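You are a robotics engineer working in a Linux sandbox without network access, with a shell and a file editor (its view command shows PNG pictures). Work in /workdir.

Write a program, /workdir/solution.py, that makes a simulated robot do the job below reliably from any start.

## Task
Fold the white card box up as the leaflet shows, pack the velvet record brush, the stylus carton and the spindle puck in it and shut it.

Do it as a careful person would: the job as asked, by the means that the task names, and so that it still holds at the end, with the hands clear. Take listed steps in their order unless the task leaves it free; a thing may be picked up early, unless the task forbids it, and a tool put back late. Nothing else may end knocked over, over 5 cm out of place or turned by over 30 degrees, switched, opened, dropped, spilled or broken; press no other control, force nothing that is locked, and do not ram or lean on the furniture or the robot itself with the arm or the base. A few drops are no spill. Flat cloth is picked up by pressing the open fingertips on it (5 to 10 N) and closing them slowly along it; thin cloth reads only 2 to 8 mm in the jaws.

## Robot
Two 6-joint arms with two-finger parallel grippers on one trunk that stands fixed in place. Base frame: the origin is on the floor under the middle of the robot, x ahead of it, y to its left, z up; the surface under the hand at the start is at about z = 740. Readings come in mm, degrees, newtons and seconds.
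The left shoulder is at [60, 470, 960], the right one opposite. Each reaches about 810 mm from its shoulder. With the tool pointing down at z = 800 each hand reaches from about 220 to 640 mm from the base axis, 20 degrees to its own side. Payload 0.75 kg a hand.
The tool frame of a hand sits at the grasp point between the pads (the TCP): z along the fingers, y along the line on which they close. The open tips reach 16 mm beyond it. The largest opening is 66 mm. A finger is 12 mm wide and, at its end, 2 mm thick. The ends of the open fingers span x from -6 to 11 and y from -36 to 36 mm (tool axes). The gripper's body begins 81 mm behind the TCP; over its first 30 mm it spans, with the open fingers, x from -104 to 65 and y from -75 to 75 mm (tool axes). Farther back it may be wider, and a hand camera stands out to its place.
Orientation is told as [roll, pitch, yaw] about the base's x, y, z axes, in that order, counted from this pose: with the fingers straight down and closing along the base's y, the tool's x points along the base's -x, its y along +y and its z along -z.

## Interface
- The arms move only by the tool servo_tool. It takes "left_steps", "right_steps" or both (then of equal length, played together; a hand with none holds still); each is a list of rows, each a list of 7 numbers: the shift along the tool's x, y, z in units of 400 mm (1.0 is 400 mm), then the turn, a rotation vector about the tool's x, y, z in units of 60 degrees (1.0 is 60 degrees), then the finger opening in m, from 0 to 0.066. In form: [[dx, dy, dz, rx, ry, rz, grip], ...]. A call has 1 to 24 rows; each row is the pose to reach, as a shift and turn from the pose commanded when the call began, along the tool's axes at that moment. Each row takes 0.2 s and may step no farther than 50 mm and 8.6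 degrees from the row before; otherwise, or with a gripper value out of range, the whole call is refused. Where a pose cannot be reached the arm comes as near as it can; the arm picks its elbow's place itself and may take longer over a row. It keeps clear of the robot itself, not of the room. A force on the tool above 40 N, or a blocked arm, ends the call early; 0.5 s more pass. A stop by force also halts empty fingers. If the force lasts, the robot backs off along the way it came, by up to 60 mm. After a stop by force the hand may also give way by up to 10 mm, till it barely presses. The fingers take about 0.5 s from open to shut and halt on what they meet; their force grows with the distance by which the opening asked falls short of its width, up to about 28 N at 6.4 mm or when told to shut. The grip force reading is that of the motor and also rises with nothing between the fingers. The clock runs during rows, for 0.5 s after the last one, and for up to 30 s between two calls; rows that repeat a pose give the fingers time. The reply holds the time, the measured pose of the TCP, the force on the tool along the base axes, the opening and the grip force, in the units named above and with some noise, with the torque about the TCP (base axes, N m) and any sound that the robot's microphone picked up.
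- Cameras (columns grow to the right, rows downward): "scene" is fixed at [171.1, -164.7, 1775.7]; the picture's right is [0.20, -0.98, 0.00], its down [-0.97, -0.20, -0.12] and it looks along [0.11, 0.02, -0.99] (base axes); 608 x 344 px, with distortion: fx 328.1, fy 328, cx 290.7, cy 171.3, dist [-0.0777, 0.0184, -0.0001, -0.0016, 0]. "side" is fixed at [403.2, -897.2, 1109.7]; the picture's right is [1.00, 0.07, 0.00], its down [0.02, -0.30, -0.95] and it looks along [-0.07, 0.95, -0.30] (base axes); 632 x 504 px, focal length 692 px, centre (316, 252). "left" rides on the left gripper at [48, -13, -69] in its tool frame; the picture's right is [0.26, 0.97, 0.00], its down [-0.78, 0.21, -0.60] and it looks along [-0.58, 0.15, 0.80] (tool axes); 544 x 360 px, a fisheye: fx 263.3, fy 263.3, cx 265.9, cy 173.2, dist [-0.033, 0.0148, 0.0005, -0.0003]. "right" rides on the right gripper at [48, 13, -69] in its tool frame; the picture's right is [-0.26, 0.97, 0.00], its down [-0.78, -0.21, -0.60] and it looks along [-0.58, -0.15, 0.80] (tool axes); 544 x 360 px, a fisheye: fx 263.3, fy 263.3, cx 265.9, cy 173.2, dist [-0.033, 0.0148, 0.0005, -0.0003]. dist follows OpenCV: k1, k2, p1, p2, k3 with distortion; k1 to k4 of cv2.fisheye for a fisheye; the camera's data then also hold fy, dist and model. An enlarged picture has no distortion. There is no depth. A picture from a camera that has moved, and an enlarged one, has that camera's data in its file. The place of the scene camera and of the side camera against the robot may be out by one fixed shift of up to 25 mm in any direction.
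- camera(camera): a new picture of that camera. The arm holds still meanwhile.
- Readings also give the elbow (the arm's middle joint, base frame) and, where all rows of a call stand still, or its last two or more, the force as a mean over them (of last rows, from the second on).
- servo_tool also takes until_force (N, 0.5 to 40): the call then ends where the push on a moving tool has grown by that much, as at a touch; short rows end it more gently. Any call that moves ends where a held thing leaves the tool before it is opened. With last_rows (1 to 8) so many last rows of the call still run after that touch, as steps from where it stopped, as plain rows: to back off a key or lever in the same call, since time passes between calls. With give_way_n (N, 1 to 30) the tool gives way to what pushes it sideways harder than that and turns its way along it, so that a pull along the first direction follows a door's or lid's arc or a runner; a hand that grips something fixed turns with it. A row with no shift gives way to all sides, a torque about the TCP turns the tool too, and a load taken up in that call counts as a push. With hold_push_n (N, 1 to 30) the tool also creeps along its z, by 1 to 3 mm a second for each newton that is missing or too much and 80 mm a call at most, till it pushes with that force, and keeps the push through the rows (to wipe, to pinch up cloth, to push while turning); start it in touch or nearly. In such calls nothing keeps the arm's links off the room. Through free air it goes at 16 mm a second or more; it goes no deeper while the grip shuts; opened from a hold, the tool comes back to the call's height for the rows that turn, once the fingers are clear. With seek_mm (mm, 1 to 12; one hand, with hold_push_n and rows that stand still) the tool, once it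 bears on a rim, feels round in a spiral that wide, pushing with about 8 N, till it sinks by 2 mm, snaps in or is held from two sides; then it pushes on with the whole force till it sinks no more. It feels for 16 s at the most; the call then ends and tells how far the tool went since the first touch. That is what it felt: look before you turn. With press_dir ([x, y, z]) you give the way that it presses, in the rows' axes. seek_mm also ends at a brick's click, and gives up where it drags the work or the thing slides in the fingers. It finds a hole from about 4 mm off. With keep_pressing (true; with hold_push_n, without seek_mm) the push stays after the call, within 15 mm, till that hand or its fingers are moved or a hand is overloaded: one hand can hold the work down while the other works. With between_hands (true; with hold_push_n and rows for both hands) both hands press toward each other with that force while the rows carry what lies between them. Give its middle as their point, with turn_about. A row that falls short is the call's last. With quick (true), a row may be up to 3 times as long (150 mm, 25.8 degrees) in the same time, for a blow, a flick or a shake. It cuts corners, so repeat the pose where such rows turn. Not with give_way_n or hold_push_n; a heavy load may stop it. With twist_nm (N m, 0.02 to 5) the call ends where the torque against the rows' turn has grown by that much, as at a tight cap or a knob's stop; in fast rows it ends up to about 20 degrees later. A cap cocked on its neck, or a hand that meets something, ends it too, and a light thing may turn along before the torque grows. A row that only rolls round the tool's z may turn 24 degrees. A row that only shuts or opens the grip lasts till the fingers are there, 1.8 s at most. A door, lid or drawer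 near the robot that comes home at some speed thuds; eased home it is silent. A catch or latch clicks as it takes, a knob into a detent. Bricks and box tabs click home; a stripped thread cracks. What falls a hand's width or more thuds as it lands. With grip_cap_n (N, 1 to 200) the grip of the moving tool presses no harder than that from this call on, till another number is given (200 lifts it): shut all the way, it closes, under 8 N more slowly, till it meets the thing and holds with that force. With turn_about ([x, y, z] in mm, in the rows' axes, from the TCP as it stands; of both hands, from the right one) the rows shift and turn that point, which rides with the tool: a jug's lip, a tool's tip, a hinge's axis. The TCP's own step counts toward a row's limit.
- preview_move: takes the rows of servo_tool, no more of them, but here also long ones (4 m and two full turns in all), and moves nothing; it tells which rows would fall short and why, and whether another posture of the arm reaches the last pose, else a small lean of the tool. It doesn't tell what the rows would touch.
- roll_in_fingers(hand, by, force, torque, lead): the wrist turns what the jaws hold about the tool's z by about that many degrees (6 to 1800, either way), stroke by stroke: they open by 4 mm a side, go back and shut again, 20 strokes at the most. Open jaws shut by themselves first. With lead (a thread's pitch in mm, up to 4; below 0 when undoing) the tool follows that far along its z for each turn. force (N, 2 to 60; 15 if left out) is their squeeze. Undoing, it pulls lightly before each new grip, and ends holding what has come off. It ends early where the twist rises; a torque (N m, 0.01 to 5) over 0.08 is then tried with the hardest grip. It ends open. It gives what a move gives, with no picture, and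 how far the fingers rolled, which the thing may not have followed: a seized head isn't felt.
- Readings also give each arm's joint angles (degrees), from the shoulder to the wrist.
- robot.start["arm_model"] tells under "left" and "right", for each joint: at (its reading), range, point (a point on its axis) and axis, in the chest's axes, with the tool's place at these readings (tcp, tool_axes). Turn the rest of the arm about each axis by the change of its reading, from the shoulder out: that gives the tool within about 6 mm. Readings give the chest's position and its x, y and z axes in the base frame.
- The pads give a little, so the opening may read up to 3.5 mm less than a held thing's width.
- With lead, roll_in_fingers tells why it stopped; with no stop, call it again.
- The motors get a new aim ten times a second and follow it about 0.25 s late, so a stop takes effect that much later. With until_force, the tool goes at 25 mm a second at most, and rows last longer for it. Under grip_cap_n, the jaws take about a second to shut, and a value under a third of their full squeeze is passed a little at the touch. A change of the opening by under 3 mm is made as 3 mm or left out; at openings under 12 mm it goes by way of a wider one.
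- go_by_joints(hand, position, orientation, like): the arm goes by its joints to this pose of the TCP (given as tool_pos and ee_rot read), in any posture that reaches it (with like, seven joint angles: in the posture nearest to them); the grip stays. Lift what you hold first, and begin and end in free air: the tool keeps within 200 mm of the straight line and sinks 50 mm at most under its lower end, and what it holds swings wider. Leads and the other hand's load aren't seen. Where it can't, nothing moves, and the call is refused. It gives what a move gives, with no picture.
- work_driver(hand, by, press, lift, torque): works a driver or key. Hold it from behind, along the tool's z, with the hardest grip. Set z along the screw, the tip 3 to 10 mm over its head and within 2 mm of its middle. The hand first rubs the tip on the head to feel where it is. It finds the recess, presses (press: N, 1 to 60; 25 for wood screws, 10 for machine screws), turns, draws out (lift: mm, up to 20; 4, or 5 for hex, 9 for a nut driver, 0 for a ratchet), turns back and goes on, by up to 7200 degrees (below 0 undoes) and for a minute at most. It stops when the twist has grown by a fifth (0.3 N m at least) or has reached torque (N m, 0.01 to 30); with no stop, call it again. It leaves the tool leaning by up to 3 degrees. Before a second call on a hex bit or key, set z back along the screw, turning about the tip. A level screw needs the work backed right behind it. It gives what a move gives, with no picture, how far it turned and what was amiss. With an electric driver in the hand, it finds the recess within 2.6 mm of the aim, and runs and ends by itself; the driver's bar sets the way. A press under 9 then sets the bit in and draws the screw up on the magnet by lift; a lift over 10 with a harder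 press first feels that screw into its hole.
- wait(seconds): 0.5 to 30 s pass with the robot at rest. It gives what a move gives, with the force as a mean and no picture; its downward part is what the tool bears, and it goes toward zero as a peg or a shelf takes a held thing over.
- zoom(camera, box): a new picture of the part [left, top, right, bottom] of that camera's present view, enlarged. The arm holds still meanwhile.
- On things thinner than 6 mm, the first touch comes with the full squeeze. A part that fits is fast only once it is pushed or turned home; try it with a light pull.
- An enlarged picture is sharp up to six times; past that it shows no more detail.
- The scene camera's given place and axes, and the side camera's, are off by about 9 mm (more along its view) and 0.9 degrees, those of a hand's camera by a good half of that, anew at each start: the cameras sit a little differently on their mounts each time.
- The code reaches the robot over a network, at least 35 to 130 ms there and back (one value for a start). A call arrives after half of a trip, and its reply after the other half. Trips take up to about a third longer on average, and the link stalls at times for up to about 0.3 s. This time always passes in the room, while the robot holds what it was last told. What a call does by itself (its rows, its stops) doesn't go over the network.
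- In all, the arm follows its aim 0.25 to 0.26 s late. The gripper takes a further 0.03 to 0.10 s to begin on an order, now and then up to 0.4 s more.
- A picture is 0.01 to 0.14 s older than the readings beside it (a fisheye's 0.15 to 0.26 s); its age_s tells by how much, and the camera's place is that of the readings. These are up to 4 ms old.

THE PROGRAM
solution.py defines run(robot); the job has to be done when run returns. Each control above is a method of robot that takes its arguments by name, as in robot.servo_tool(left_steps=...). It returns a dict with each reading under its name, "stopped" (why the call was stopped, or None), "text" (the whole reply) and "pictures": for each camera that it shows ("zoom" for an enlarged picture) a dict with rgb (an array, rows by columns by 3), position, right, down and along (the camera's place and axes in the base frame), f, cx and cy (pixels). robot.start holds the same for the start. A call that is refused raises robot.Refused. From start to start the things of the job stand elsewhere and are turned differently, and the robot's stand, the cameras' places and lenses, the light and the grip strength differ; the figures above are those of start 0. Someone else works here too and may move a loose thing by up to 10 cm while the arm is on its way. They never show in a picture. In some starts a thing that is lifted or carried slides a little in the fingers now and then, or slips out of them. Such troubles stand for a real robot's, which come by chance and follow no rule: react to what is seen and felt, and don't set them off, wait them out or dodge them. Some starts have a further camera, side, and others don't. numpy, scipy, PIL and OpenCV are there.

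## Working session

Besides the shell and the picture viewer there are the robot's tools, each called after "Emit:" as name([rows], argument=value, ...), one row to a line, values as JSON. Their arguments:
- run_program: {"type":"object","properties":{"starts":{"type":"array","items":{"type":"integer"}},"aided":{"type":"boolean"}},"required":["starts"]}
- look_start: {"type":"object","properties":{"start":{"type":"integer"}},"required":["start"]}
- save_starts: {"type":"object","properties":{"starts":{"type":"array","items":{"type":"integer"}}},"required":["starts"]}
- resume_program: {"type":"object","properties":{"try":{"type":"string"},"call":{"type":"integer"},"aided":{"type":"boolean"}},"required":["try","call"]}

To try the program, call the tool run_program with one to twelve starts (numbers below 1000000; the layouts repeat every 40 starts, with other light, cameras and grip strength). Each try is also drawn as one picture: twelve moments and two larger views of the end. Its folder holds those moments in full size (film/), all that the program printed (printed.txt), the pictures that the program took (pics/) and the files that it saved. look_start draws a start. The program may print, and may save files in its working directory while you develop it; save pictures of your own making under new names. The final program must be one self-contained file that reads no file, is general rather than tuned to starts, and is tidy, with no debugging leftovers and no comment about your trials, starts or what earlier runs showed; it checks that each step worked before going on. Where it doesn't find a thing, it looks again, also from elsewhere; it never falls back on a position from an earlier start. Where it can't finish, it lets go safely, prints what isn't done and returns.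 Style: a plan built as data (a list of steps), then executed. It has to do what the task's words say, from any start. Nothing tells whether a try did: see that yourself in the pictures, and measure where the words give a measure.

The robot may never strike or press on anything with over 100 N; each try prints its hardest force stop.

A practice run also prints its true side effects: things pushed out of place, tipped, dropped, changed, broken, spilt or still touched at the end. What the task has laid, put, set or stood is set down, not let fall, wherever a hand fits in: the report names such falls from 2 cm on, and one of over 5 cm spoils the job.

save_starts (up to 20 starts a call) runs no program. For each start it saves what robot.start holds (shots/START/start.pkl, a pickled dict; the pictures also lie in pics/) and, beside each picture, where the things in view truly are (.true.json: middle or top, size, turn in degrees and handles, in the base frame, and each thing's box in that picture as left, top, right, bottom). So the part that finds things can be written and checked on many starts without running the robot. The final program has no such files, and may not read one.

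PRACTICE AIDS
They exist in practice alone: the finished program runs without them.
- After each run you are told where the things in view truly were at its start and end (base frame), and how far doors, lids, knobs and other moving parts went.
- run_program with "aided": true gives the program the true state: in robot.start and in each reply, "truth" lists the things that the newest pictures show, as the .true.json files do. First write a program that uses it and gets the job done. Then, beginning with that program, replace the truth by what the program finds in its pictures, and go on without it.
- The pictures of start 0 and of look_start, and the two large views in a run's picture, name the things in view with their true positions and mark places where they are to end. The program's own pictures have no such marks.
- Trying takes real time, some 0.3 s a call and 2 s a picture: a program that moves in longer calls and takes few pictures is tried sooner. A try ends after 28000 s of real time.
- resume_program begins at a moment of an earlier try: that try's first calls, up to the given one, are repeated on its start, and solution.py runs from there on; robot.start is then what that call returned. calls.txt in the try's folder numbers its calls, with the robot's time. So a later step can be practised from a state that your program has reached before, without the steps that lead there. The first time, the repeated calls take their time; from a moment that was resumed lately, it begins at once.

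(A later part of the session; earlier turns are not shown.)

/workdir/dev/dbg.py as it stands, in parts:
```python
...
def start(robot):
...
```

```bash
cd /workdir && cat src/e_room.py src/f_job.py
```

```text
# ---------------------------------------------------------------- the table and the things on it

class Chart:
    """A view redrawn from above for one level: rows run along x, columns along y."""

    def __init__(self, view, low, high, level, cell):
        self.low, self.cell = np.array(low, float), cell
        x, y = np.mgrid[low[0]:high[0]:cell, low[1]:high[1]:cell]
        self.points = np.dstack([x, y, np.full_like(x, TABLE + level, float)])
        pixels = view.pixels(self.points)
        self.rgb = sample(view.rgb, pixels, 0.0)
        self.pale = sample(view.pale, pixels, 0.0)
        self.seen = np.isfinite(sample(view.pale, pixels))

    def disc(self, size):
        return disc(int(size / self.cell) | 1)

    def value(self, image, points, outside):
        return sample(image, ((points[..., :2] - self.low) / self.cell)[..., ::-1], outside)


def gold_lettering(chart):
    red, green, blue = cv2.split(chart.rgb)
    ground = cv2.morphologyEx(chart.rgb, cv2.MORPH_OPEN, chart.disc(15))
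    return (green > ground[..., 1] + 28) & (ground[..., 0] > 1.2 * ground[..., 2]) & (green > 1.08 * blue)


def green_card(chart):
    red, green, blue = cv2.split(chart.rgb)
    return (green > 1.1 * red + 4) & (green > 1.1 * blue + 4)


def red_plastic(chart):
    red, green, blue = cv2.split(chart.rgb)
    return (red - 2 * green + blue > 0.28 * red + 10) & (red > 1.25 * blue)


@dataclass(eq=False)
class Item:
    """A thing to be packed. It is known by a coloured mark of some length and width at some height."""
    name: str
    size: tuple
    mark: callable
    mark_size: tuple
    squeeze: float
    berth: tuple                    # its place (x, y, yaw) in the box
    place: np.ndarray = None        # its place on the table
    level: float = 0.0              # of what it stands on

    @property
    def round(self):
        return self.size[0] == self.size[1]

    @property
    def top(self):
        return np.r_[self.place[:2], TABLE + self.level + self.size[2]]

    def outline(self, place=None, room=(0, 0)):
        """Points round its foot, with some room added along and across it."""
        half = np.array(self.size[:2]) / 2 + room
        ring = unit(np.c_[cosd(np.arange(0, 360, 15)), sind(np.arange(0, 360, 15))])
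        ring = ring if self.round and max(room) <= 0 else ring / abs(ring).max(1, keepdims=True)
        return on_table(*(self.place if place is None else place))(np.c_[ring * half, np.zeros(len(ring))])

    def gap(self, another, place=None):
        """How far it lies, or would lie at some place, from another item."""
        points = on_table(*another.place).local(self.outline(place))[:, :2]
        return (abs(points) - np.array(another.size[:2]) / 2).max(1).min()

    def find(self, view, room, middle, reach, lift=0.0):
        """Its place (x, y, yaw) as the view shows it on the table within a reach of some middle, or None."""
        length, width, height = self.mark_size
        chart = Chart(view, np.subtract(middle[:2], reach), np.add(middle[:2], reach), height + lift, 1.0)
        chart.rgb = blurred(chart.rgb, 0.8)
        mask = self.mark(chart) & (room.edge_gap(chart.points) > -15) & (room.leaflet_gap(chart.points) > 0)
        mask = cv2.morphologyEx(mask.astype(np.uint8), cv2.MORPH_CLOSE, chart.disc(7))
        best, least = None, 1.0
        for contour in cv2.findContours(mask, cv2.RETR_EXTERNAL, cv2.CHAIN_APPROX_NONE)[0]:
            spot, sides, angle = cv2.minAreaRect(contour[..., ::-1])
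            misfit = np.hypot((max(sides) - length) / 17, (min(sides) - width) / 15)
            filled = cv2.contourArea(cv2.convexHull(contour)) / (sides[0] * sides[1] + 1)
            place = np.r_[chart.low + spot, 0 if self.round else wrap(angle + 90 * (sides[1] > sides[0]), 180)]
            whole = abs(contour - reach).max() < reach - 8 and view.past_fingers(self.outline(place, (-4, -4)) + Z * (height + lift))
            if misfit < least and filled > 0.6 and whole:
                best, least = place, misfit
        return best


def make_items():
    return [Item("velvet record brush", (90, 30, 20), gold_lettering, (62, 8, 20), 10, (0, 20, 0)),
            Item("stylus carton", (52, 38, 18), green_card, (54, 40, 9), 6, (-30, -36, 90)),
            Item("spindle puck", (38, 38, 17), red_plastic, (40, 39, 9), 10, (30, -36, 90))]


class Room:
    """The table's near and right edges and the leaflet that stands on it, as a view from above shows them."""

    LEAFLET_LEAN = 0.5              # how far the leaflet falls back for each mm of height

    def __init__(self, view, box):
        chart = self.chart = Chart(view, (150, -600), (900, 650), 0, 3.0)
        x, y = chart.points[:, 0, 0], chart.points[0, :, 1]
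        rays = unit(chart.points - view.frame.origin).reshape(-1, 3)
        blank = np.isfinite(box.strike(view.frame.origin, rays)[0]).reshape(chart.seen.shape)
        free = cv2.erode((chart.seen & ~blank).astype(np.uint8), chart.disc(22)) > 0
        tone = blurred(np.log(chart.rgb + 10), 1.0)

        def edge(axis, along, start, band):
            """The first long straight line across the table from a start on down an axis."""
            change = np.ma.array(abs(np.gradient(tone, axis=axis)).max(2), mask=~(free & band))
            lines = np.ma.median(change, axis=1 - axis).filled(0) > 0.022
            return along[lines & (along < start)].max(initial=along[0])

        self.right = edge(1, y, min(box.place[1] - 250, -150), (abs(x - 470) < 130)[:, None])
        self.near = edge(0, x, 400, ((y > self.right + 20) & (y < 400))[None, :])
        table = np.median(chart.pale[(abs(x - 470) < 130)[:, None] & (y > self.right) & (y < 0) & free])
        paper = (chart.pale > (table + 0.75) / 2) & free & (x > 440)[:, None] & (y > self.right + 30)
        paper = cv2.morphologyEx(paper.astype(np.uint8), cv2.MORPH_CLOSE, chart.disc(15))
        paper = cv2.morphologyEx(paper, cv2.MORPH_OPEN, chart.disc(45))
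        for contour in cv2.findContours(paper, cv2.RETR_EXTERNAL, cv2.CHAIN_APPROX_SIMPLE)[0]:
            ahead = contour[:, 0, 1] < contour[:, 0, 1].min() + 170 / chart.cell
            cv2.fillConvexPoly(paper, cv2.convexHull(contour[ahead]), 1)
        paper = np.maximum.accumulate(paper, axis=0)
        outside, inside = (cv2.distanceTransform(mask, cv2.DIST_L2, 5) for mask in (1 - paper, paper))
        self.gap = np.minimum(outside - inside, 300) * chart.cell

    def leaflet_gap(self, points):
        """How far points lie from the leaflet."""
        return self.chart.value(self.gap, points - (points[..., 2:] - TABLE) * self.LEAFLET_LEAN * X, 300.0)

    def edge_gap(self, points):
        """How far points lie inside the table's edges."""
        return np.minimum(points[..., 0] - self.near, points[..., 1] - self.right)



# ---------------------------------------------------------------- looking and moving about

HOME = {"left": Aim(np.array([330.0, 430, 990]), DOWN, WIDE), "right": Aim(np.array([330.0, -430, 990]), DOWN, WIDE)}
CAMERA = {"left": Frame(np.array([48.0, -13, -69]), unit([-0.52, 0.13, 0.85])),
          "right": Frame(np.array([48.0, 13, -69]), unit([-0.52, -0.13, 0.85]))}
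# searches for the box, as passes of (reach, swing, step)
IN_PLACE, NEAR_BY = [(0, 0, 1)], [(18, 6, 3)]
FAR_OFF, ANYWHERE = [(120, 24, 8), (12, 5, 3)], [(260, 180, 12), (16, 6, 4)]


def other(hand):
    return HANDS[hand == "left"]


def fingertip(point, axes, span=0.0):
    """The fingers with their lowest corner at a point."""
    return Aim(point, axes, span, corner=float(np.clip(-axes[2, 0] * 30, -1, 1)))


def leaning(hand, point, lean):
    """A turn that leans a tool at this point back toward its shoulder."""
    return turn(np.cross(unit((point - SHOULDER[hand]) * [1, 1, 0]), Z) * lean)


def gaze(hand, target, axes, distance):
    """The aim from which the hand's camera has the target between its open fingers."""
    return Aim(target - axes @ (CAMERA[hand].origin + CAMERA[hand].axes * distance - TIP), axes, WIDE)


def lookout(hand, box):
    """Where a hand that has nothing else to do watches the box from."""
    frame = on_table(*np.clip(box.place, (330, -30, 0), (410, 110, 0)))
    if hand == "right":
        return Aim(frame(0, -270, 150), Rz(90) @ DOWN, WIDE)
    return Aim(frame(0, 310, 245), Rz(-90) @ DOWN, WIDE)


def apart(place, another):
    """By how much two places differ, at about a hand's breadth from their middle."""
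    return np.linalg.norm((np.asarray(place) - another) * [1, 1, 1.5])


class Job:
    """The robot with all that it has found out."""

    def __init__(self, robot):
        self.robot = robot
        self.arms = Arms(robot)
        self.tracker = Tracker()
        self.items = make_items()
        self.room = None
        self.calibrated = set()
        self.locked = set()             # creases that the front wall holds fast
        self.bends = Counter()          # how often each crease has been bent as far as the fingers take it

    @property
    def box(self):
        return self.tracker.box

    def enough(self, crease, angle):
        """The angle at which a crease counts as folded: a little less once further bending has not helped."""
        return angle - 2 * np.clip(self.bends[crease] - 1, 0, 2)

    def trust(self, tracker):
        self.tracker = tracker
        for hand in HANDS:
            self.arms[hand].offsets = tracker.offsets(hand)

    def shoot(self, camera):
        picture = self.robot.camera(camera=camera)["pictures"][camera]
        view = View(camera, picture, self.arms[camera].q if camera in HANDS else None)
        self.tracker.aim_view(view)
        return view

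    def match(self, views, ranges, searches, windows=(7, 4, 3, 3)):
        """Fit the box to the views, after ever wider searches for its place. Returns whether it fits.

        Each of the ranges names creases that have moved, with the least and the most that their angles may be.
        """
        moved = carried_by(*(name for group in ranges for name in group))
        for search in searches:
            trial = deepcopy(self.tracker)
            for name in CREASES:
                trial.loosen(name, 1.5 * (abs(self.box.angle[name]) > 4 and name not in self.locked))
            for reach, swing, step in search:
                trial.hunt(views, reach, swing, step, [name for name in PANELS if name not in moved])
            for group in ranges:
                trial.scan(views, group)
            panel, fits = trial.fit(views, windows)
            if fits.sum() >= 45 and fits.mean() > 0.7 and all((fits[panel == name] - 0.45).sum() > -4 for name in moved):
                self.trust(trial)
                return True
        return False

    def look(self, *hands, ranges=(), held=False):
        """Find the box, and the angles of some creases within their ranges, with the hands' cameras."""
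        views = [self.shoot(hand) for hand in hands]
        if not self.match(views, ranges, [IN_PLACE] * held + [NEAR_BY, FAR_OFF]):
            raise Trouble("the box is not seen where it should be")
        return views

    def watch(self, *hands):
        for hand in hands:
            self.travel(hand, lookout(hand, self.box))

    def look_again(self, ranges=()):
        """Find the box from the lookouts, if need be after a search of the whole table."""
        self.watch(*HANDS)
        with suppress(Trouble):
            return self.look(*HANDS, ranges=ranges)
        self.go_home()
        self.match([self.shoot("scene")], ranges, [FAR_OFF, ANYWHERE])
        self.watch(*HANDS)
        return self.look(*HANDS, ranges=ranges)

    def obstacles(self, but=None):
        """Points on the box and on the things that lie about."""
        tops = [item.outline() + Z * (item.level + item.size[2])
                for item in self.items if item is not but and item.place is not None]
        return np.vstack([self.box.rims(), *tops])

    def leeway(self, hand, hull, wrist):
        """How far a hand stays within its reach, off the robot and off the leaflet; also for many poses at once."""
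        out = wrist - SHOULDER[hand]
        reach = np.minimum(REACH - np.linalg.norm(out, axis=-1), 3 * (MOST_LEAN - arm_lean(out)))
        plate = np.maximum(hull[..., 0] - PLATE_FRONT, hull[..., 2] - PLATE_TOP) - 25
        pillar = np.linalg.norm((hull - SHOULDER[hand])[..., :2], axis=-1) - 150
        return np.minimum(reach, np.min([plate, pillar, self.room.leaflet_gap(hull) - 8], axis=0).min(-1))

    def possible(self, hand, aim, spare=0.0):
        if self.leeway(hand, aim.hull, aim.wrist) < spare or aim.hull[2:, 2].min() < TABLE + 20:
            return False
        q = self.arms[hand].solve(aim)
        return q is not None and q[4] > 12

    def travel(self, hand, aim):
        """Go up, across and down to an aim in free air, no higher than what stands in the way asks for."""
        arm = self.arms[hand]
        if arm.adrift and arm.tool(TIP)[2] > TABLE + 75:
            self.arms.anchor(hand)
        start = arm.aim.seen_as(aim)
        if np.linalg.norm(start.point - aim.point) + np.linalg.norm(turn_of(start.axes.T @ aim.axes)) < 1:
            return
        obstacles = self.obstacles() if self.room else np.zeros((0, 3))

        def clear(q):
            tool = forward(hand, q + arm.offsets)
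            pose = Aim(tool(TIP), tool.axes, aim.span)
            return (pose.hull[:, 2].min() > TABLE + 30 and pose.gap(obstacles) > 10
                    and (not self.room or self.leeway(hand, pose.hull, pose.wrist) > -8))

        for height in TABLE + np.array([40, 80, 120, 160, 210, 260]):
            up, over = arm.lifted(arm.aim, height), arm.lifted(aim, height)
            across = arm.sweep(up, over)
            if all(clear(q) for q, _ in across):
                down = arm.line([aim], 25, 6, over) if np.linalg.norm(over.point - aim.point) > 1 else []
                return self.arms.fly(hand, arm.line([up], 25, 6) + across + down)
        raise Trouble(f"the {hand} hand finds no way to {aim.point.round()}")

    def go_home(self):
        for hand in HANDS:
            self.travel(hand, HOME[hand])

    def hover(self, hand, aim, height=95.0):
        """Go high over an aim, and open the fingers so that the camera sees past them."""
        self.travel(hand, self.arms[hand].lifted(Aim(aim.tool(TIP), aim.axes, WIDE), TABLE + height))

    def approach(self, hand, aim, *watchers, height=95.0):
        """Go over an aim, and make sure that the box has stayed where it was."""
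        before, start = self.box.place, self.arms[hand].tool.origin
        self.hover(hand, aim, height)
        if np.linalg.norm(self.arms[hand].tool.origin - start) > 45:
            self.look(hand, *watchers)
        if apart(before, self.box.place) > 15:
            raise Trouble("the box has been moved")

    def press(self, hand, aim, force, flat=True):
        """Come straight down on the aim and press there; flat: on card that lies on the table."""
        arms, arm = self.arms, self.arms[hand]
        self.travel(hand, aim.moved(6 * Z))
        arms.settle(hand)
        arms.move(hand, aim, aim.moved(0, push=-force * Z), step=3)
        if abs(arm.now(aim).point[2] - aim.point[2]) > 5:
            raise Trouble(f"the {hand} hand has not come down on what it should press")
        if flat:
            self.tracker.touch(hand, arm.q, aim.offset, aim.point[2])
            self.trust(self.tracker)
        arm.adopt()

    def let_go(self, *hands, shifts=(25 * Z,)):
        """Ease the push of the hands and take them away."""
        eased = {hand: self.arms[hand].aim.moved(0, push=np.zeros(3)) for hand in hands}
        self.arms.move_both({hand: [aim, *map(aim.moved, shifts)] for hand, aim in eased.items()}, 15)
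        for hand in hands:
            self.arms[hand].bias[:] = 0

    def withdraw(self, hand):
        """Whatever a hand was at: open fingers let go and rise, shut ones are drawn back first."""
        arm = self.arms[hand]
        arm.bias[:] = 0
        now = arm.now()
        if now.point[2] < TABLE + 140:
            if now.span < 3:
                aims = [now, arm.lifted(now.moved(-30 * now.axes[:, 2]), 0)]
            else:
                lower = now.seen_as(replace(now, finger=-np.clip(10 * now.axes[2, 1], -1, 1)))
                aims = [replace(lower, span=min(now.span + 12, WIDE))] * 3
            with suppress(Trouble):
                self.arms.move(hand, *aims, arm.lifted(aims[-1], TABLE + 100), step=12, grip_cap_n=200)

    def recover(self):
        for hand in sorted(HANDS, key=lambda hand: -self.arms[hand].aim.push[2]):
            self.withdraw(hand)


# ---------------------------------------------------------------- steps, and the first of them

class Step:
    """A step of the plan. It is tried until done() holds, with the box where the hands can take up its poses()."""

    title = ""
    station = None      # where the box lies best for it
    ranges = ()         # the creases that it moves, with the angles at which a try that breaks off may leave them

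    def poses(self, box):
        """The poses, as (hand, aim), that the step takes up round a box."""
        return []

    def done(self, job):
        raise NotImplementedError

    def do(self, job):
        raise NotImplementedError


class Survey(Step):
    title = "find the blank, the table's edges and the leaflet"

    def done(self, job):
        return job.room is not None

    def do(self, job):
        job.go_home()
        view = job.shoot("scene")
        job.tracker.expect("place", (380, 110, 0), (300, 300, 90))
        if not job.match([view], (), [ANYWHERE], (12, 7, 4, 3, 3)):
            raise Trouble("the blank is not seen")
        job.tracker.expect("scene", 0, [16] * 3 + [0.8] * 3)
        job.tracker.loosen("place", (22, 22, 1.5))
        job.tracker.aim_view(view)
        job.room = Room(view, job.box)


@dataclass
class Calibrate(Step):
    """Learn the errors of an arm's joints and of its camera from varied views of the flat blank."""
    hand: str

    @property
    def title(self):
        return f"calibrate the {self.hand} hand"

    def done(self, job):
        return self.hand in job.calibrated

    def options(self, job):
        hand, side, leans = self.hand, 1 if self.hand == "left" else -1, (-30, 0, 30)
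        for y, yaw, rx, ry, far in product(30 + side * np.array([0, 130, 260]), range(-135, 136, 45), leans, leans, (250, 330, 430)):
            aim = gaze(hand, job.box.frame(0, y, 0), turn([rx, ry, 0]) @ Rz(yaw) @ DOWN, far)
            steep = (aim.axes @ CAMERA[hand].axes)[2] < -0.6
            free = (aim.hull.min(0) > [PLATE_FRONT + 40, -np.inf, TABLE + 85]).all() and aim.point[1] * side > -150
            if steep and free and job.possible(hand, aim, 20):
                yield job.arms[hand].solve(aim) * [2, 2, 2, 1, 1, 0.4], far, aim

    def do(self, job):
        hand, options, tried, good = self.hand, list(self.options(job)), [], 0

        def worth(option):
            posture, far, aim = option
            if not tried:
                return -abs(far - 330) - 400 * (1 + aim.axes[2, 2]) - 0.3 * np.linalg.norm(aim.point - HOME[hand].point)
            return min(np.linalg.norm(posture - old) for old in tried) - 0.2 * far

        job.go_home()
        while good < 6 and len(tried) < min(10, len(options)):
            posture, _, aim = max(options, key=worth)
            tried.append(posture)
            with suppress(Trouble):
                job.travel(hand, aim)
                windows = (36, 24, 15, 9, 5, 3, 3) if good < 3 else (12, 7, 4, 3, 3)
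                good += job.match([job.shoot(hand)], (), [[], [(120, 18, 8)]], windows)
        job.go_home()
        if good < 3:
            raise Trouble(f"the {hand} hand's camera does not make out the blank")
        job.calibrated.add(hand)
```

```bash
cd /workdir && cat > dev/t21.py <<'E'
import pickle,sys,numpy as np,cv2
ss=[int(x) for x in sys.argv[1].split(',')]; cam=sys.argv[2] if len(sys.argv)>2 else 'scene'
ims=[]
for s in ss:
    d=pickle.load(open(f'shots/{s}/start.pkl','rb'))
    im=cv2.resize(np.ascontiguousarray(d['pictures'][cam]['rgb'][:,:,::-1]),(608,344)); cv2.putText(im,str(s),(5,20),0,.7,(0,0,255),2); ims.append(im)
while len(ims)%3: ims.append(ims[0]*0)
cv2.imwrite('pics/a.png',np.vstack([np.hstack(ims[i:i+3]) for i in range(0,len(ims),3)]))
E
python3 dev/t21.py 9,49,58,89,80,1,14,95,85
```

```text
(no output)
```

View /workdir/pics/a.png

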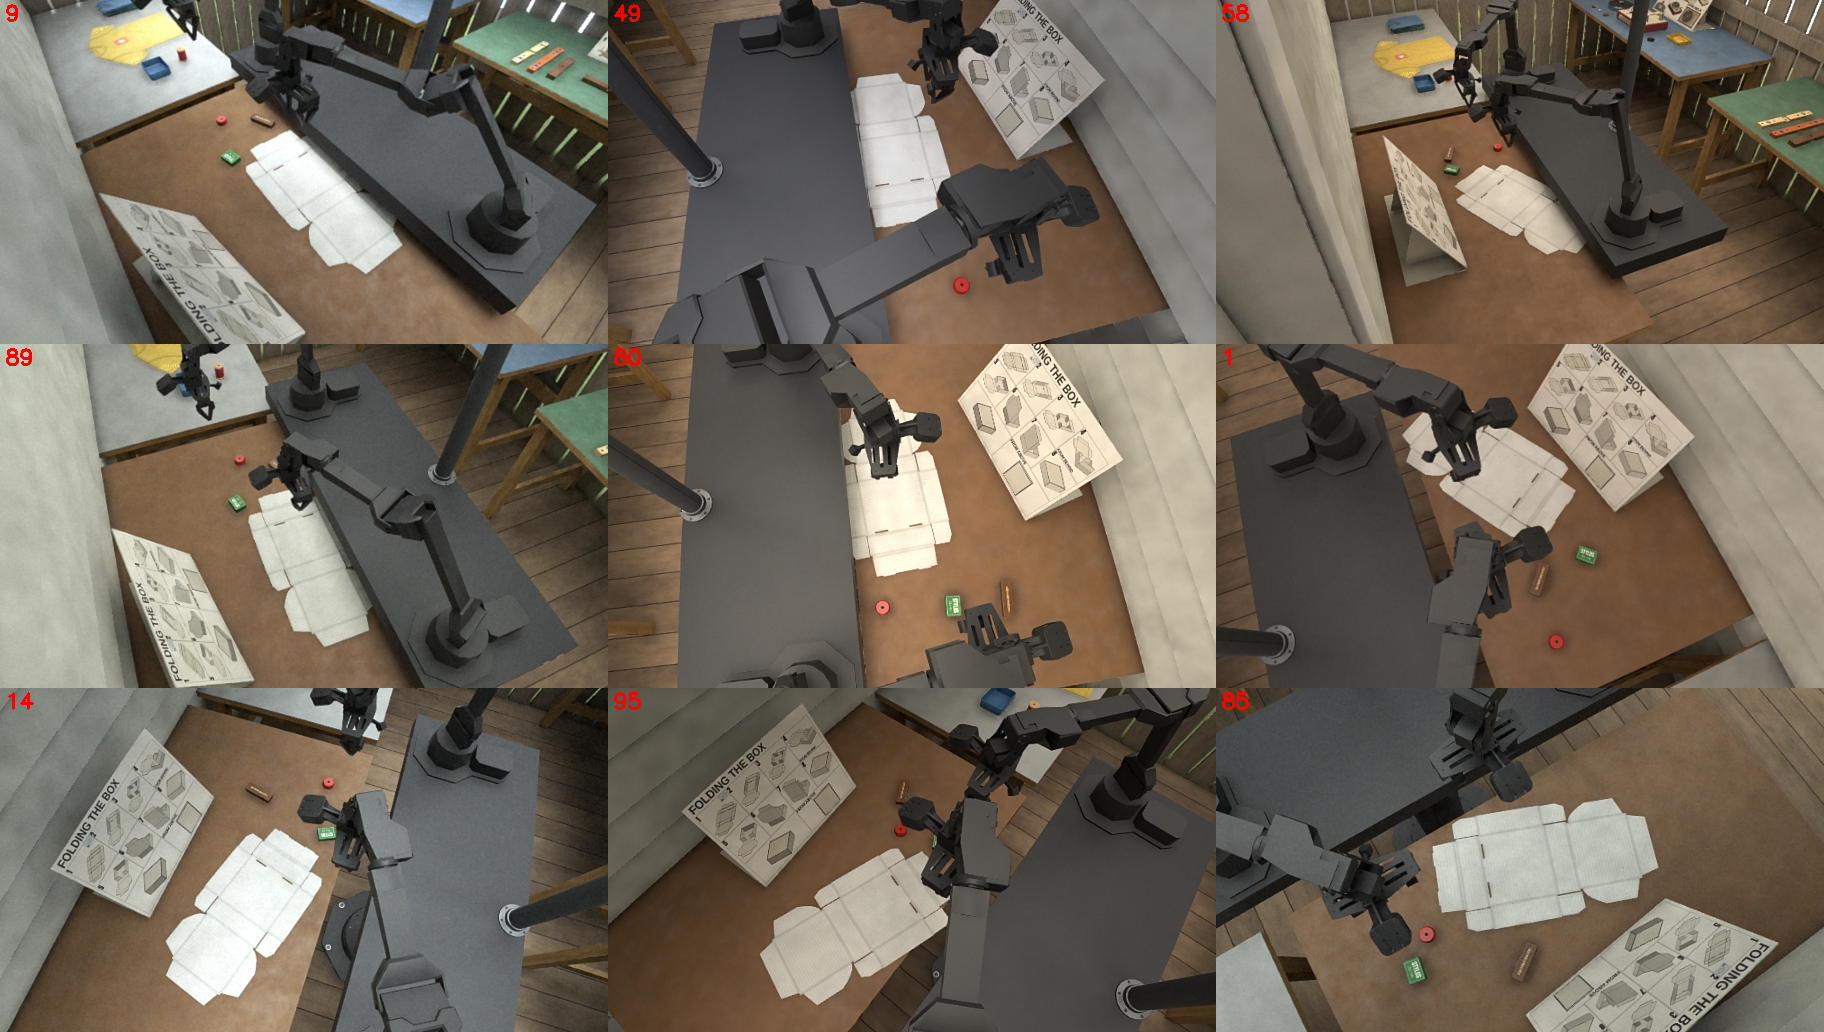

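```bash
cd /workdir && cat src/g_items.py src/h_station.py src/k_plan.py
```

```text
# ---------------------------------------------------------------- carrying the things

def take_stock(job):
    """Chart the table and find what things the scene camera shows."""
    job.go_home()
    view = job.shoot("scene")
    if job.match([view], (), [[], FAR_OFF], (12, 7, 4, 3, 3)) and max(job.box.angle.values()) < 4:
        job.room = Room(view, job.box)
    for item in job.items:
        notice(job, item, view, (440, -170), 380)


def notice(job, item, view, middle, reach):
    """Take the place of an item from a view, if that shows it."""
    place = item.find(view, job.room, middle, reach)
    if place is None:
        return False
    item.level = CARD * (abs(job.box.frame.local(on_table(*place).origin)[:2]) < 80).all()
    if item.level:
        finer = item.find(view, job.room, place, 60, item.level)
        place = place if finer is None else finer
    if item.place is not None:
        place[2] = item.place[2] + wrap(place[2] - item.place[2], 180)
    item.place = place
    return True


def spot(job, item):
    """Find an item anywhere: with the scene camera, or else with the right hand's from several places."""
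    item.place = None
    take_stock(job)
    for x, y in [(420, -200), (330, -300), (520, -260), (330, -80), (520, -40), job.box.place[:2]]:
        views = (gaze("right", np.array([x, y, TABLE]), Rz(yaw) @ DOWN, 330) for yaw in (45, 0, 90, -45, 135))
        aim = next((aim for aim in views if job.possible("right", aim, 10)), None)
        if item.place is None and aim:
            job.travel("right", aim)
            notice(job, item, job.shoot("right"), (x, y), 200)
    if item.place is None:
        raise Trouble(f"the {item.name} is not seen")


def sight(job, item, aim):
    """Find an item with the right hand drawn back from an aim at it. Returns whether it lies where it was expected."""
    before = item.place
    job.hover("right", aim.moved(aim.axes @ [10, 0, -80]), 75)
    view = job.shoot("right")
    if not (notice(job, item, view, before, 70) or notice(job, item, view, before, 170)):
        spot(job, item)
    return apart(before, item.place) < 12


@dataclass
class Grip:
    """How the right hand holds an item: turned against its length, rolled across the fingers, pitched along them."""
    item: Item
    turned: float
    roll: float
    pitch: float

    @property
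    def width(self):
        return self.item.size[self.turned % 180 == 0] / cosd(self.roll)

    def aim(self, place, level, play=0.0, **rest):
        span = min(self.width + play, WIDE)
        point = np.array([*place[:2], TABLE + level + (3.5 if self.roll else 5) + span * abs(sind(self.roll)) / 2])
        return replace(fingertip(point, Rz(place[2] + self.turned) @ Rx(self.roll) @ Ry(self.pitch) @ DOWN, span), **rest)

    def fits(self, job, place, level, play, obstacles):
        aim = self.aim(place, level, play)
        return job.possible("right", aim) and aim.gap(obstacles[obstacles[:, 2] > aim.point[2] - 1]) > 3

    def way(self, target, level, obstacles):
        """Aims that carry the item to above a target, no higher than what stands in the way asks for."""
        item = self.item
        places = np.linspace(item.place, target, int(apart(item.place, target) / 15) + 2)
        near = np.linalg.norm(places[:, None, :2] - obstacles[:, :2], axis=2) < np.hypot(*item.size[:2]) / 2 + 22
        heights = np.where(near, obstacles[:, 2] - TABLE, max(item.level, level)).max(1) + 10
        heights = np.maximum.accumulate([max(heights[i:] - 22 * np.arange(len(heights) - i)) for i in range(len(heights))])
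        return [self.aim(place, height, grip=0) for place, height in zip(places, heights)]


def choose_grip(job, item, targets, level, upright):
    """The most upright grip that takes the item from its place to one of the targets, with that target."""
    obstacles, symmetry = job.obstacles(item), 45 if item.round else 180
    turns = range(0, 360, 45 if item.round else 180 if upright or item.size[0] > 54 else 90)
    rolls = (0,) if upright or item.round else (0, 8, -8, 15, -15)
    grips = [Grip(item, *way) for way in product(turns, rolls, range(-40, 41, 8))]
    for grip in sorted(grips, key=lambda g: 3 * abs(g.roll) + abs(g.pitch) + g.width / 2):
        if not grip.fits(job, item.place, item.level, 20, obstacles):
            continue
        for x, y, yaw in targets:
            turning = sorted(wrap(yaw - item.place[2] + np.arange(0, 360, symmetry)), key=abs)
            for target in (np.array([x, y, item.place[2] + by]) for by in turning if abs(by) < 140):
                if grip.fits(job, target, level, 10, obstacles):
                    way = grip.way(target, level, obstacles)
                    if all(job.possible("right", aim, -4) for aim in way):
                        if abs(np.diff([job.arms["right"].solve(aim) for aim in way], axis=0)).max() < 30:
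                            return grip, target
    raise NoGrip(f"no grip takes the {item.name} to where it should go")


def pick_up(job, item, targets, level, upright):
    """Close the right hand on an item that is to go to one of the targets. Returns the grip and the target."""
    arms, arm = job.arms, job.arms["right"]
    if item.place is None:
        spot(job, item)
    for _ in range(4):
        grip, target = choose_grip(job, item, targets, level, upright)
        if sight(job, item, grip.aim(item.place, item.level)):
            break
    else:
        raise Trouble(f"the {item.name} does not stay where it was seen")
    aim = grip.aim(item.place, item.level, 20)
    job.travel("right", aim.moved(22 * Z))
    arms.settle("right")
    arms.move("right", aim, step=7)
    if arm.now(aim).point[2] > aim.point[2] + 5:
        raise Trouble(f"a finger has come down on the {item.name}")
    arms.move("right", grip.aim(item.place, item.level, grip=0), rest=8, grip_cap_n=item.squeeze)
    if not -6 < arm.opening - grip.width < 4:
        raise Trouble(f"the fingers have missed the {item.name}")
    return grip, target


def set_down(job, grip, target, level):
    """Lower the held item on to its target, let it go and see where it has come to lie."""
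    item, arms = grip.item, job.arms
    arms.move("right", grip.aim(target, level + 8, grip=0), step=15, carrying=True)
    arms.move("right", grip.aim(target, level - 1, grip=0), step=4)
    free = grip.aim(target, level, 10)
    arms.move("right", free, rest=2, grip_cap_n=200)
    item.place, item.level = target, level
    arms.move("right", arms["right"].lifted(free, TABLE + 80), step=15)
    sight(job, item, grip.aim(target, level))


def move_item(job, item, targets, level=0.0):
    """Carry an item to the first of the targets that will do; those at a level above the table are in the box."""
    box = job.box
    grip, target = pick_up(job, item, targets, level, upright=level > 0)
    way = grip.way(target, level, job.obstacles(item))
    job.arms.move("right", *way, step=16, carrying=True)
    if level and not (job.match([job.shoot("left")], (), [NEAR_BY, FAR_OFF]) and apart(box.place, job.box.place) < 7):
        job.arms.move("right", *way[::-1], step=16, carrying=True)
        set_down(job, grip, item.place, item.level)
        raise Trouble("the box has been moved")
    set_down(job, grip, target, level)


def drag(job, item, goal):
    """Press on top of an item and draw it some way toward a goal, past what else lies there."""
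    obstacles, way = job.obstacles(item), np.r_[goal[:2] - item.place[:2], 0]

    def clearance(shift):
        return min(np.linalg.norm(item.outline(item.place + shift)[:, None, :2] - obstacles[:, :2], axis=2).min(), 15)

    shift = max((Rz(by) @ unit(way) * min(np.linalg.norm(way), 60) for by in (0, 25, -25, 50, -50)), key=clearance)
    for lean, heading in product(range(0, 49, 6), range(0, 360, 30)):
        aim = fingertip(item.top, Rz(heading) @ Ry(-lean) @ DOWN)
        if all(job.possible("right", end, 3) and end.gap(obstacles) > 3 for end in (aim, aim.moved(shift))):
            break
    else:
        raise Trouble(f"the {item.name} is out of reach")
    if sight(job, item, aim):
        job.press("right", replace(aim, point=item.top), item.squeeze, flat=False)
        held = job.arms["right"].aim
        job.arms.move("right", held.moved(shift, push=held.push + 0.4 * item.squeeze * unit(shift)), step=6, rest=2)
        job.let_go("right")
        item.place = item.place + shift
        sight(job, item, aim.moved(shift))


# ---------------------------------------------------------------- sliding the box to where the hands reach it

SIDE_STATION, MAIN_STATION = (408, 70, 3), (400, 2, 2)
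STATIONS = np.array(list(product(range(340, 441, 4), range(-34, 111, 4), range(-9, 22, 3))), float)
FLAT_AREA = [(140, -139), (88, -197), (45, -275)]       # half widths and front ends, of the blank and the hand before it
WALLED_AREA = [(90, -100)]


def placed(places, points):
    """Where points given round a box at the origin lie for each of many places of the box."""
    c, s, (x, y, z) = cosd(places[:, 2:]), sind(places[:, 2:]), np.atleast_2d(points).T
    return np.dstack([places[:, :1] + c * x - s * y, places[:, 1:2] + s * x + c * y, z + 0 * c])


def work_gap(job, places, points):
    """How far points keep out of the area that the work needs, for the worst of some places of the box."""
    local = np.array([on_table(*place).local(points) for place in places])
    area = WALLED_AREA if job.locked else FLAT_AREA
    return np.min([np.maximum(abs(local[..., 0]) - half, front - local[..., 1]) for half, front in area], axis=(0, 1))


def margins(job, steps, places):
    """How much room some steps have to spare with the box at each of the places."""
    box, room = job.box.moved((0, 0, 0)), job.room
    gaps = [room.leaflet_gap(placed(places, box.corners())).min(1) - 8,
            room.edge_gap(placed(places, box.frame(PANELS["floor"].corners))).min(1)]
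    for hand, aim in (pose for step in steps for pose in step.poses(box)):
        gaps.append(job.leeway(hand, placed(places, aim.hull), placed(places, aim.wrist)[:, 0]))
    return np.min(gaps, axis=0)


def best_station(job, step):
    """The place for the box at which the step has most room, if it can be with the next ones too, and that room."""
    spare = margins(job, [step], STATIONS)
    good = np.flatnonzero(spare >= min(spare.max() - 2, 7))
    ahead = margins(job, [later for later in PLAN[PLAN.index(step):] if later.station == step.station], STATIONS[good])
    off = np.linalg.norm((STATIONS[good] - step.station) * [1, 1, 2], axis=1)
    best = good[(np.minimum(spare[good], 12) + np.clip(ahead, -5, 10) - 0.1 * off).argmax()]
    return STATIONS[best], spare[best]


def in_the_way(job, item, places):
    return not item.level and work_gap(job, places, item.outline()).min() < 12


def park(job, item, places):
    """Set an item down within easy reach, clear of the box at all these places."""
    spots = np.array(list(product(range(270, 600, 15), range(-480, -120, 15), (0, 45, 90, 135))), float)
    spots = spots[np.linalg.norm(spots[:, :2] - SHOULDER["right"][:2], axis=1) < 570]
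    foot, berth = (placed(spots, item.outline((0, 0, 0), room)) for room in ((0, 0), (8, 24)))
    gaps = [work_gap(job, places, foot).min(1) - 25, job.room.edge_gap(foot).min(1) - 12,
            job.room.leaflet_gap(berth).min(1) - 30]
    for another in job.items:
        if another is not item and another.place is not None:
            edges = another.outline(room=(4, 12))[::2, :2]
            gaps.append(np.linalg.norm(berth[:, ::2, None, :2] - edges, axis=3).min((1, 2)) - 8)
            gaps.append(np.linalg.norm(spots[:, :2] - another.place[:2], axis=1) - 70)
    spare = np.min(gaps, axis=0)
    cost = np.linalg.norm(spots[:, :2] - item.place[:2], axis=1) - 8 * np.minimum(spare, 15)
    targets = [spots[i] for i in np.argsort(cost + 1000 * (spare < 0)) if spare[i] > -8][:40]
    if not targets:
        raise Trouble(f"there is no room to set the {item.name} aside")
    for _ in range(3):
        try:
            return move_item(job, item, targets)
        except NoGrip:
            drag(job, item, targets[0])


def slide_contacts(job, hand, target):
    """Aims at which the shut fingers can press on flat card and stay on it while the box goes to the target."""
    box, obstacles, found = job.box, job.obstacles(), []
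    ends = [Box(place).frame for place in (box.place, target)]
    for name, y, wide in (("lid", 235, 55), ("lid", 175, 55), ("back wall", 108, 55), ("floor", 45, 45), ("floor", 0, 45),
                          ("floor", -45, 45), ("front wall", -108, 60), ("inner wall", -168, 60)):
        if box.panel(name).axes[2, 2] < cosd(5) or box.panel(name).origin[2] > TABLE + 5:
            continue
        for x in (0, -wide, wide):
            points = [end(x, y, CARD) for end in ends]
            for lean in (0, 10, -10, 20, -20, 30):
                aims = [fingertip(point, leaning(hand, points[0], lean) @ DOWN) for point in points]
                if (all(job.possible(hand, aim, 3) and job.room.edge_gap(aim.point) > 12 for aim in aims)
                        and aims[0].gap(obstacles[obstacles[:, 2] > TABLE + 8]) > 6):
                    found.append((abs(lean) + abs(x) / 10, aims))
                    break
    return found


def slide(job, target):
    """Press on the card with both hands and slide it to the target; with one alone it cannot be turned."""
    arms, start = job.arms, job.box.place
    contacts = {hand: slide_contacts(job, hand, target) for hand in HANDS}
    choices = []
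    for (cost, left), (more, right) in product(*contacts.values()):
        spread = left[0].point[1] - right[0].point[1]
        if spread > 100 and min(min(a.gap(b.hull), b.gap(a.hull)) for a, b in zip(left, right)) > 25:
            choices.append((cost + more - 0.15 * min(spread, 300), {"left": left[0], "right": right[0]}))
    if not choices:
        target = np.r_[start[:2] + unit(target[:2] - start[:2]) * min(np.linalg.norm(target[:2] - start[:2]), 80), start[2]]
        choices = [(cost, {hand: aims[0]}) for hand in HANDS for cost, aims in slide_contacts(job, hand, target)]
    if not choices:
        raise Trouble("no hand can slide the box")
    aims = min(choices, key=lambda choice: choice[0])[1]
    for hand in HANDS:
        if hand in aims:
            job.hover(hand, aims[hand], 110)
        else:
            job.travel(hand, HOME[hand])
    job.look(*aims)
    if apart(start, job.box.place) > 15:
        raise Trouble("the box has been moved")
    for hand, aim in aims.items():
        job.press(hand, aim, 14)
    frames = [on_table(*place) for place in np.linspace(job.box.place, target, int(apart(start, target) / 7) + 2)]
    paths = {}
    for hand in aims:
        held = arms[hand].aim
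        points = np.array([frame(frames[0].local(held.point)) for frame in frames])
        paths[hand] = [replace(held, point=point, push=held.push + 6 * unit(way))
                       for point, way in zip(points, np.gradient(points, axis=0))]
    arms.move_both(paths, 20, rest=2)
    short = {hand: (path[-1].point - arms[hand].now(path[-1]).point) * [1, 1, 0] for hand, path in paths.items()}
    if max(map(np.linalg.norm, short.values())) > 2.5:
        arms.move_both({hand: [path[-1].moved(np.clip(short[hand], -15, 15))] for hand, path in paths.items()}, 4, rest=2)
    job.tracker.expect("place", target, (8, 8, 3))
    job.let_go(*aims)
    for hand in aims:
        job.hover(hand, arms[hand].aim, 130)
    job.look(*aims)


def bring(job, step):
    """Slide the box, if need be, to where the step can be done, and clear away what lies in the way."""
    for _ in range(6):
        here = job.box.place
        spare = margins(job, [step], here[None])[0] if apart(here, step.station) < 90 else -np.inf
        target, best = (here, spare) if spare >= 0 else best_station(job, step)
        stays = spare >= min(0, best - 4)
        places = [here] if stays else np.linspace(here, target, 6)
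        blocking = [item for item in job.items if item.place is not None and in_the_way(job, item, places)]
        if blocking:
            job.travel("left", HOME["left"])
            park(job, blocking[0], [*places, MAIN_STATION])
        elif stays:
            return
        else:
            slide(job, target)
    raise Trouble("the box does not get to where the hands reach it")


class MakeRoom(Step):
    """Set aside what lies where the blank is to be folded, or where the hand could not take it upright later."""

    title = "make room for folding"

    def places(self, job):
        stations = [best_station(job, next(step for step in PLAN if step.station == station))[0]
                    for station in (SIDE_STATION, MAIN_STATION)]
        return [*np.linspace(job.box.place, stations[0], 6), *stations]

    def awkward(self, job):
        places = self.places(job)
        for item in job.items:
            reach = np.linalg.norm(item.place[:2] - SHOULDER["right"][:2])
            if in_the_way(job, item, places) or reach > 585 or item.place[0] < 262:
                yield item

    def done(self, job):
        return all(item.place is not None for item in job.items) and not any(self.awkward(job))

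    def do(self, job):
        take_stock(job)
        for item in job.items:
            if item.place is None:
                spot(job, item)
        for item in sorted(self.awkward(job), key=lambda item: item.place[1]):
            park(job, item, self.places(job))


# ---------------------------------------------------------------- the plan

PLAN = [
    Survey(),
    Calibrate("left"),
    Calibrate("right"),
    MakeRoom(),
    Pinch("right side", rest=89, bend=138, squeeze=155, along=45, station=SIDE_STATION),
    Pinch("left side", rest=89, bend=138, squeeze=156, flip=-1, along=-58, station=SIDE_STATION),
    Ear("right front ear", rest=82, bend=158),
    Ear("left front ear", rest=82, bend=158),
    Ear("right back ear", rest=91, bend=167),
    Ear("left back ear", rest=91, bend=167),
    Curl("inner wall", rest=9, bend=60, flip=-1, along=-5),
    FrontWall(),
    Pinch("right wing", rest=90, bend=165, squeeze=159, deep=31),
    Pinch("left wing", rest=90, bend=165, squeeze=159, deep=31, flip=-1),
    Pinch("flap", rest=50, bend=103),
    BackWall(),
    Pack(0),
    Pack(1),
    Pack(2),
    Shut(),
]
TRIES = 6


def carry_out(job, step):
    """Try a step until it is seen to be done. After a try that fails, let go and find the box again."""
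    for attempt in range(TRIES):
        try:
            if attempt:
                job.recover()
                if len(job.calibrated) == len(HANDS):
                    job.look_again(step.ranges)
            if not step.done(job):
                if step.station:
                    bring(job, step)
                step.do(job)
            if step.done(job):
                return True
        except (Trouble, job.robot.Refused) as trouble:
            print(f"While trying to {step.title}: {trouble}")
    return False


def run(robot):
    job = Job(robot)
    job.recover()
    for number, step in enumerate(PLAN):
        if not carry_out(job, step):
            print("Not done: " + "; ".join(later.title for later in PLAN[number:]) + ".")
            break
    else:
        print("The box is folded, packed and shut.")
    with suppress(Trouble, robot.Refused):
        job.recover()
        job.go_home()
```

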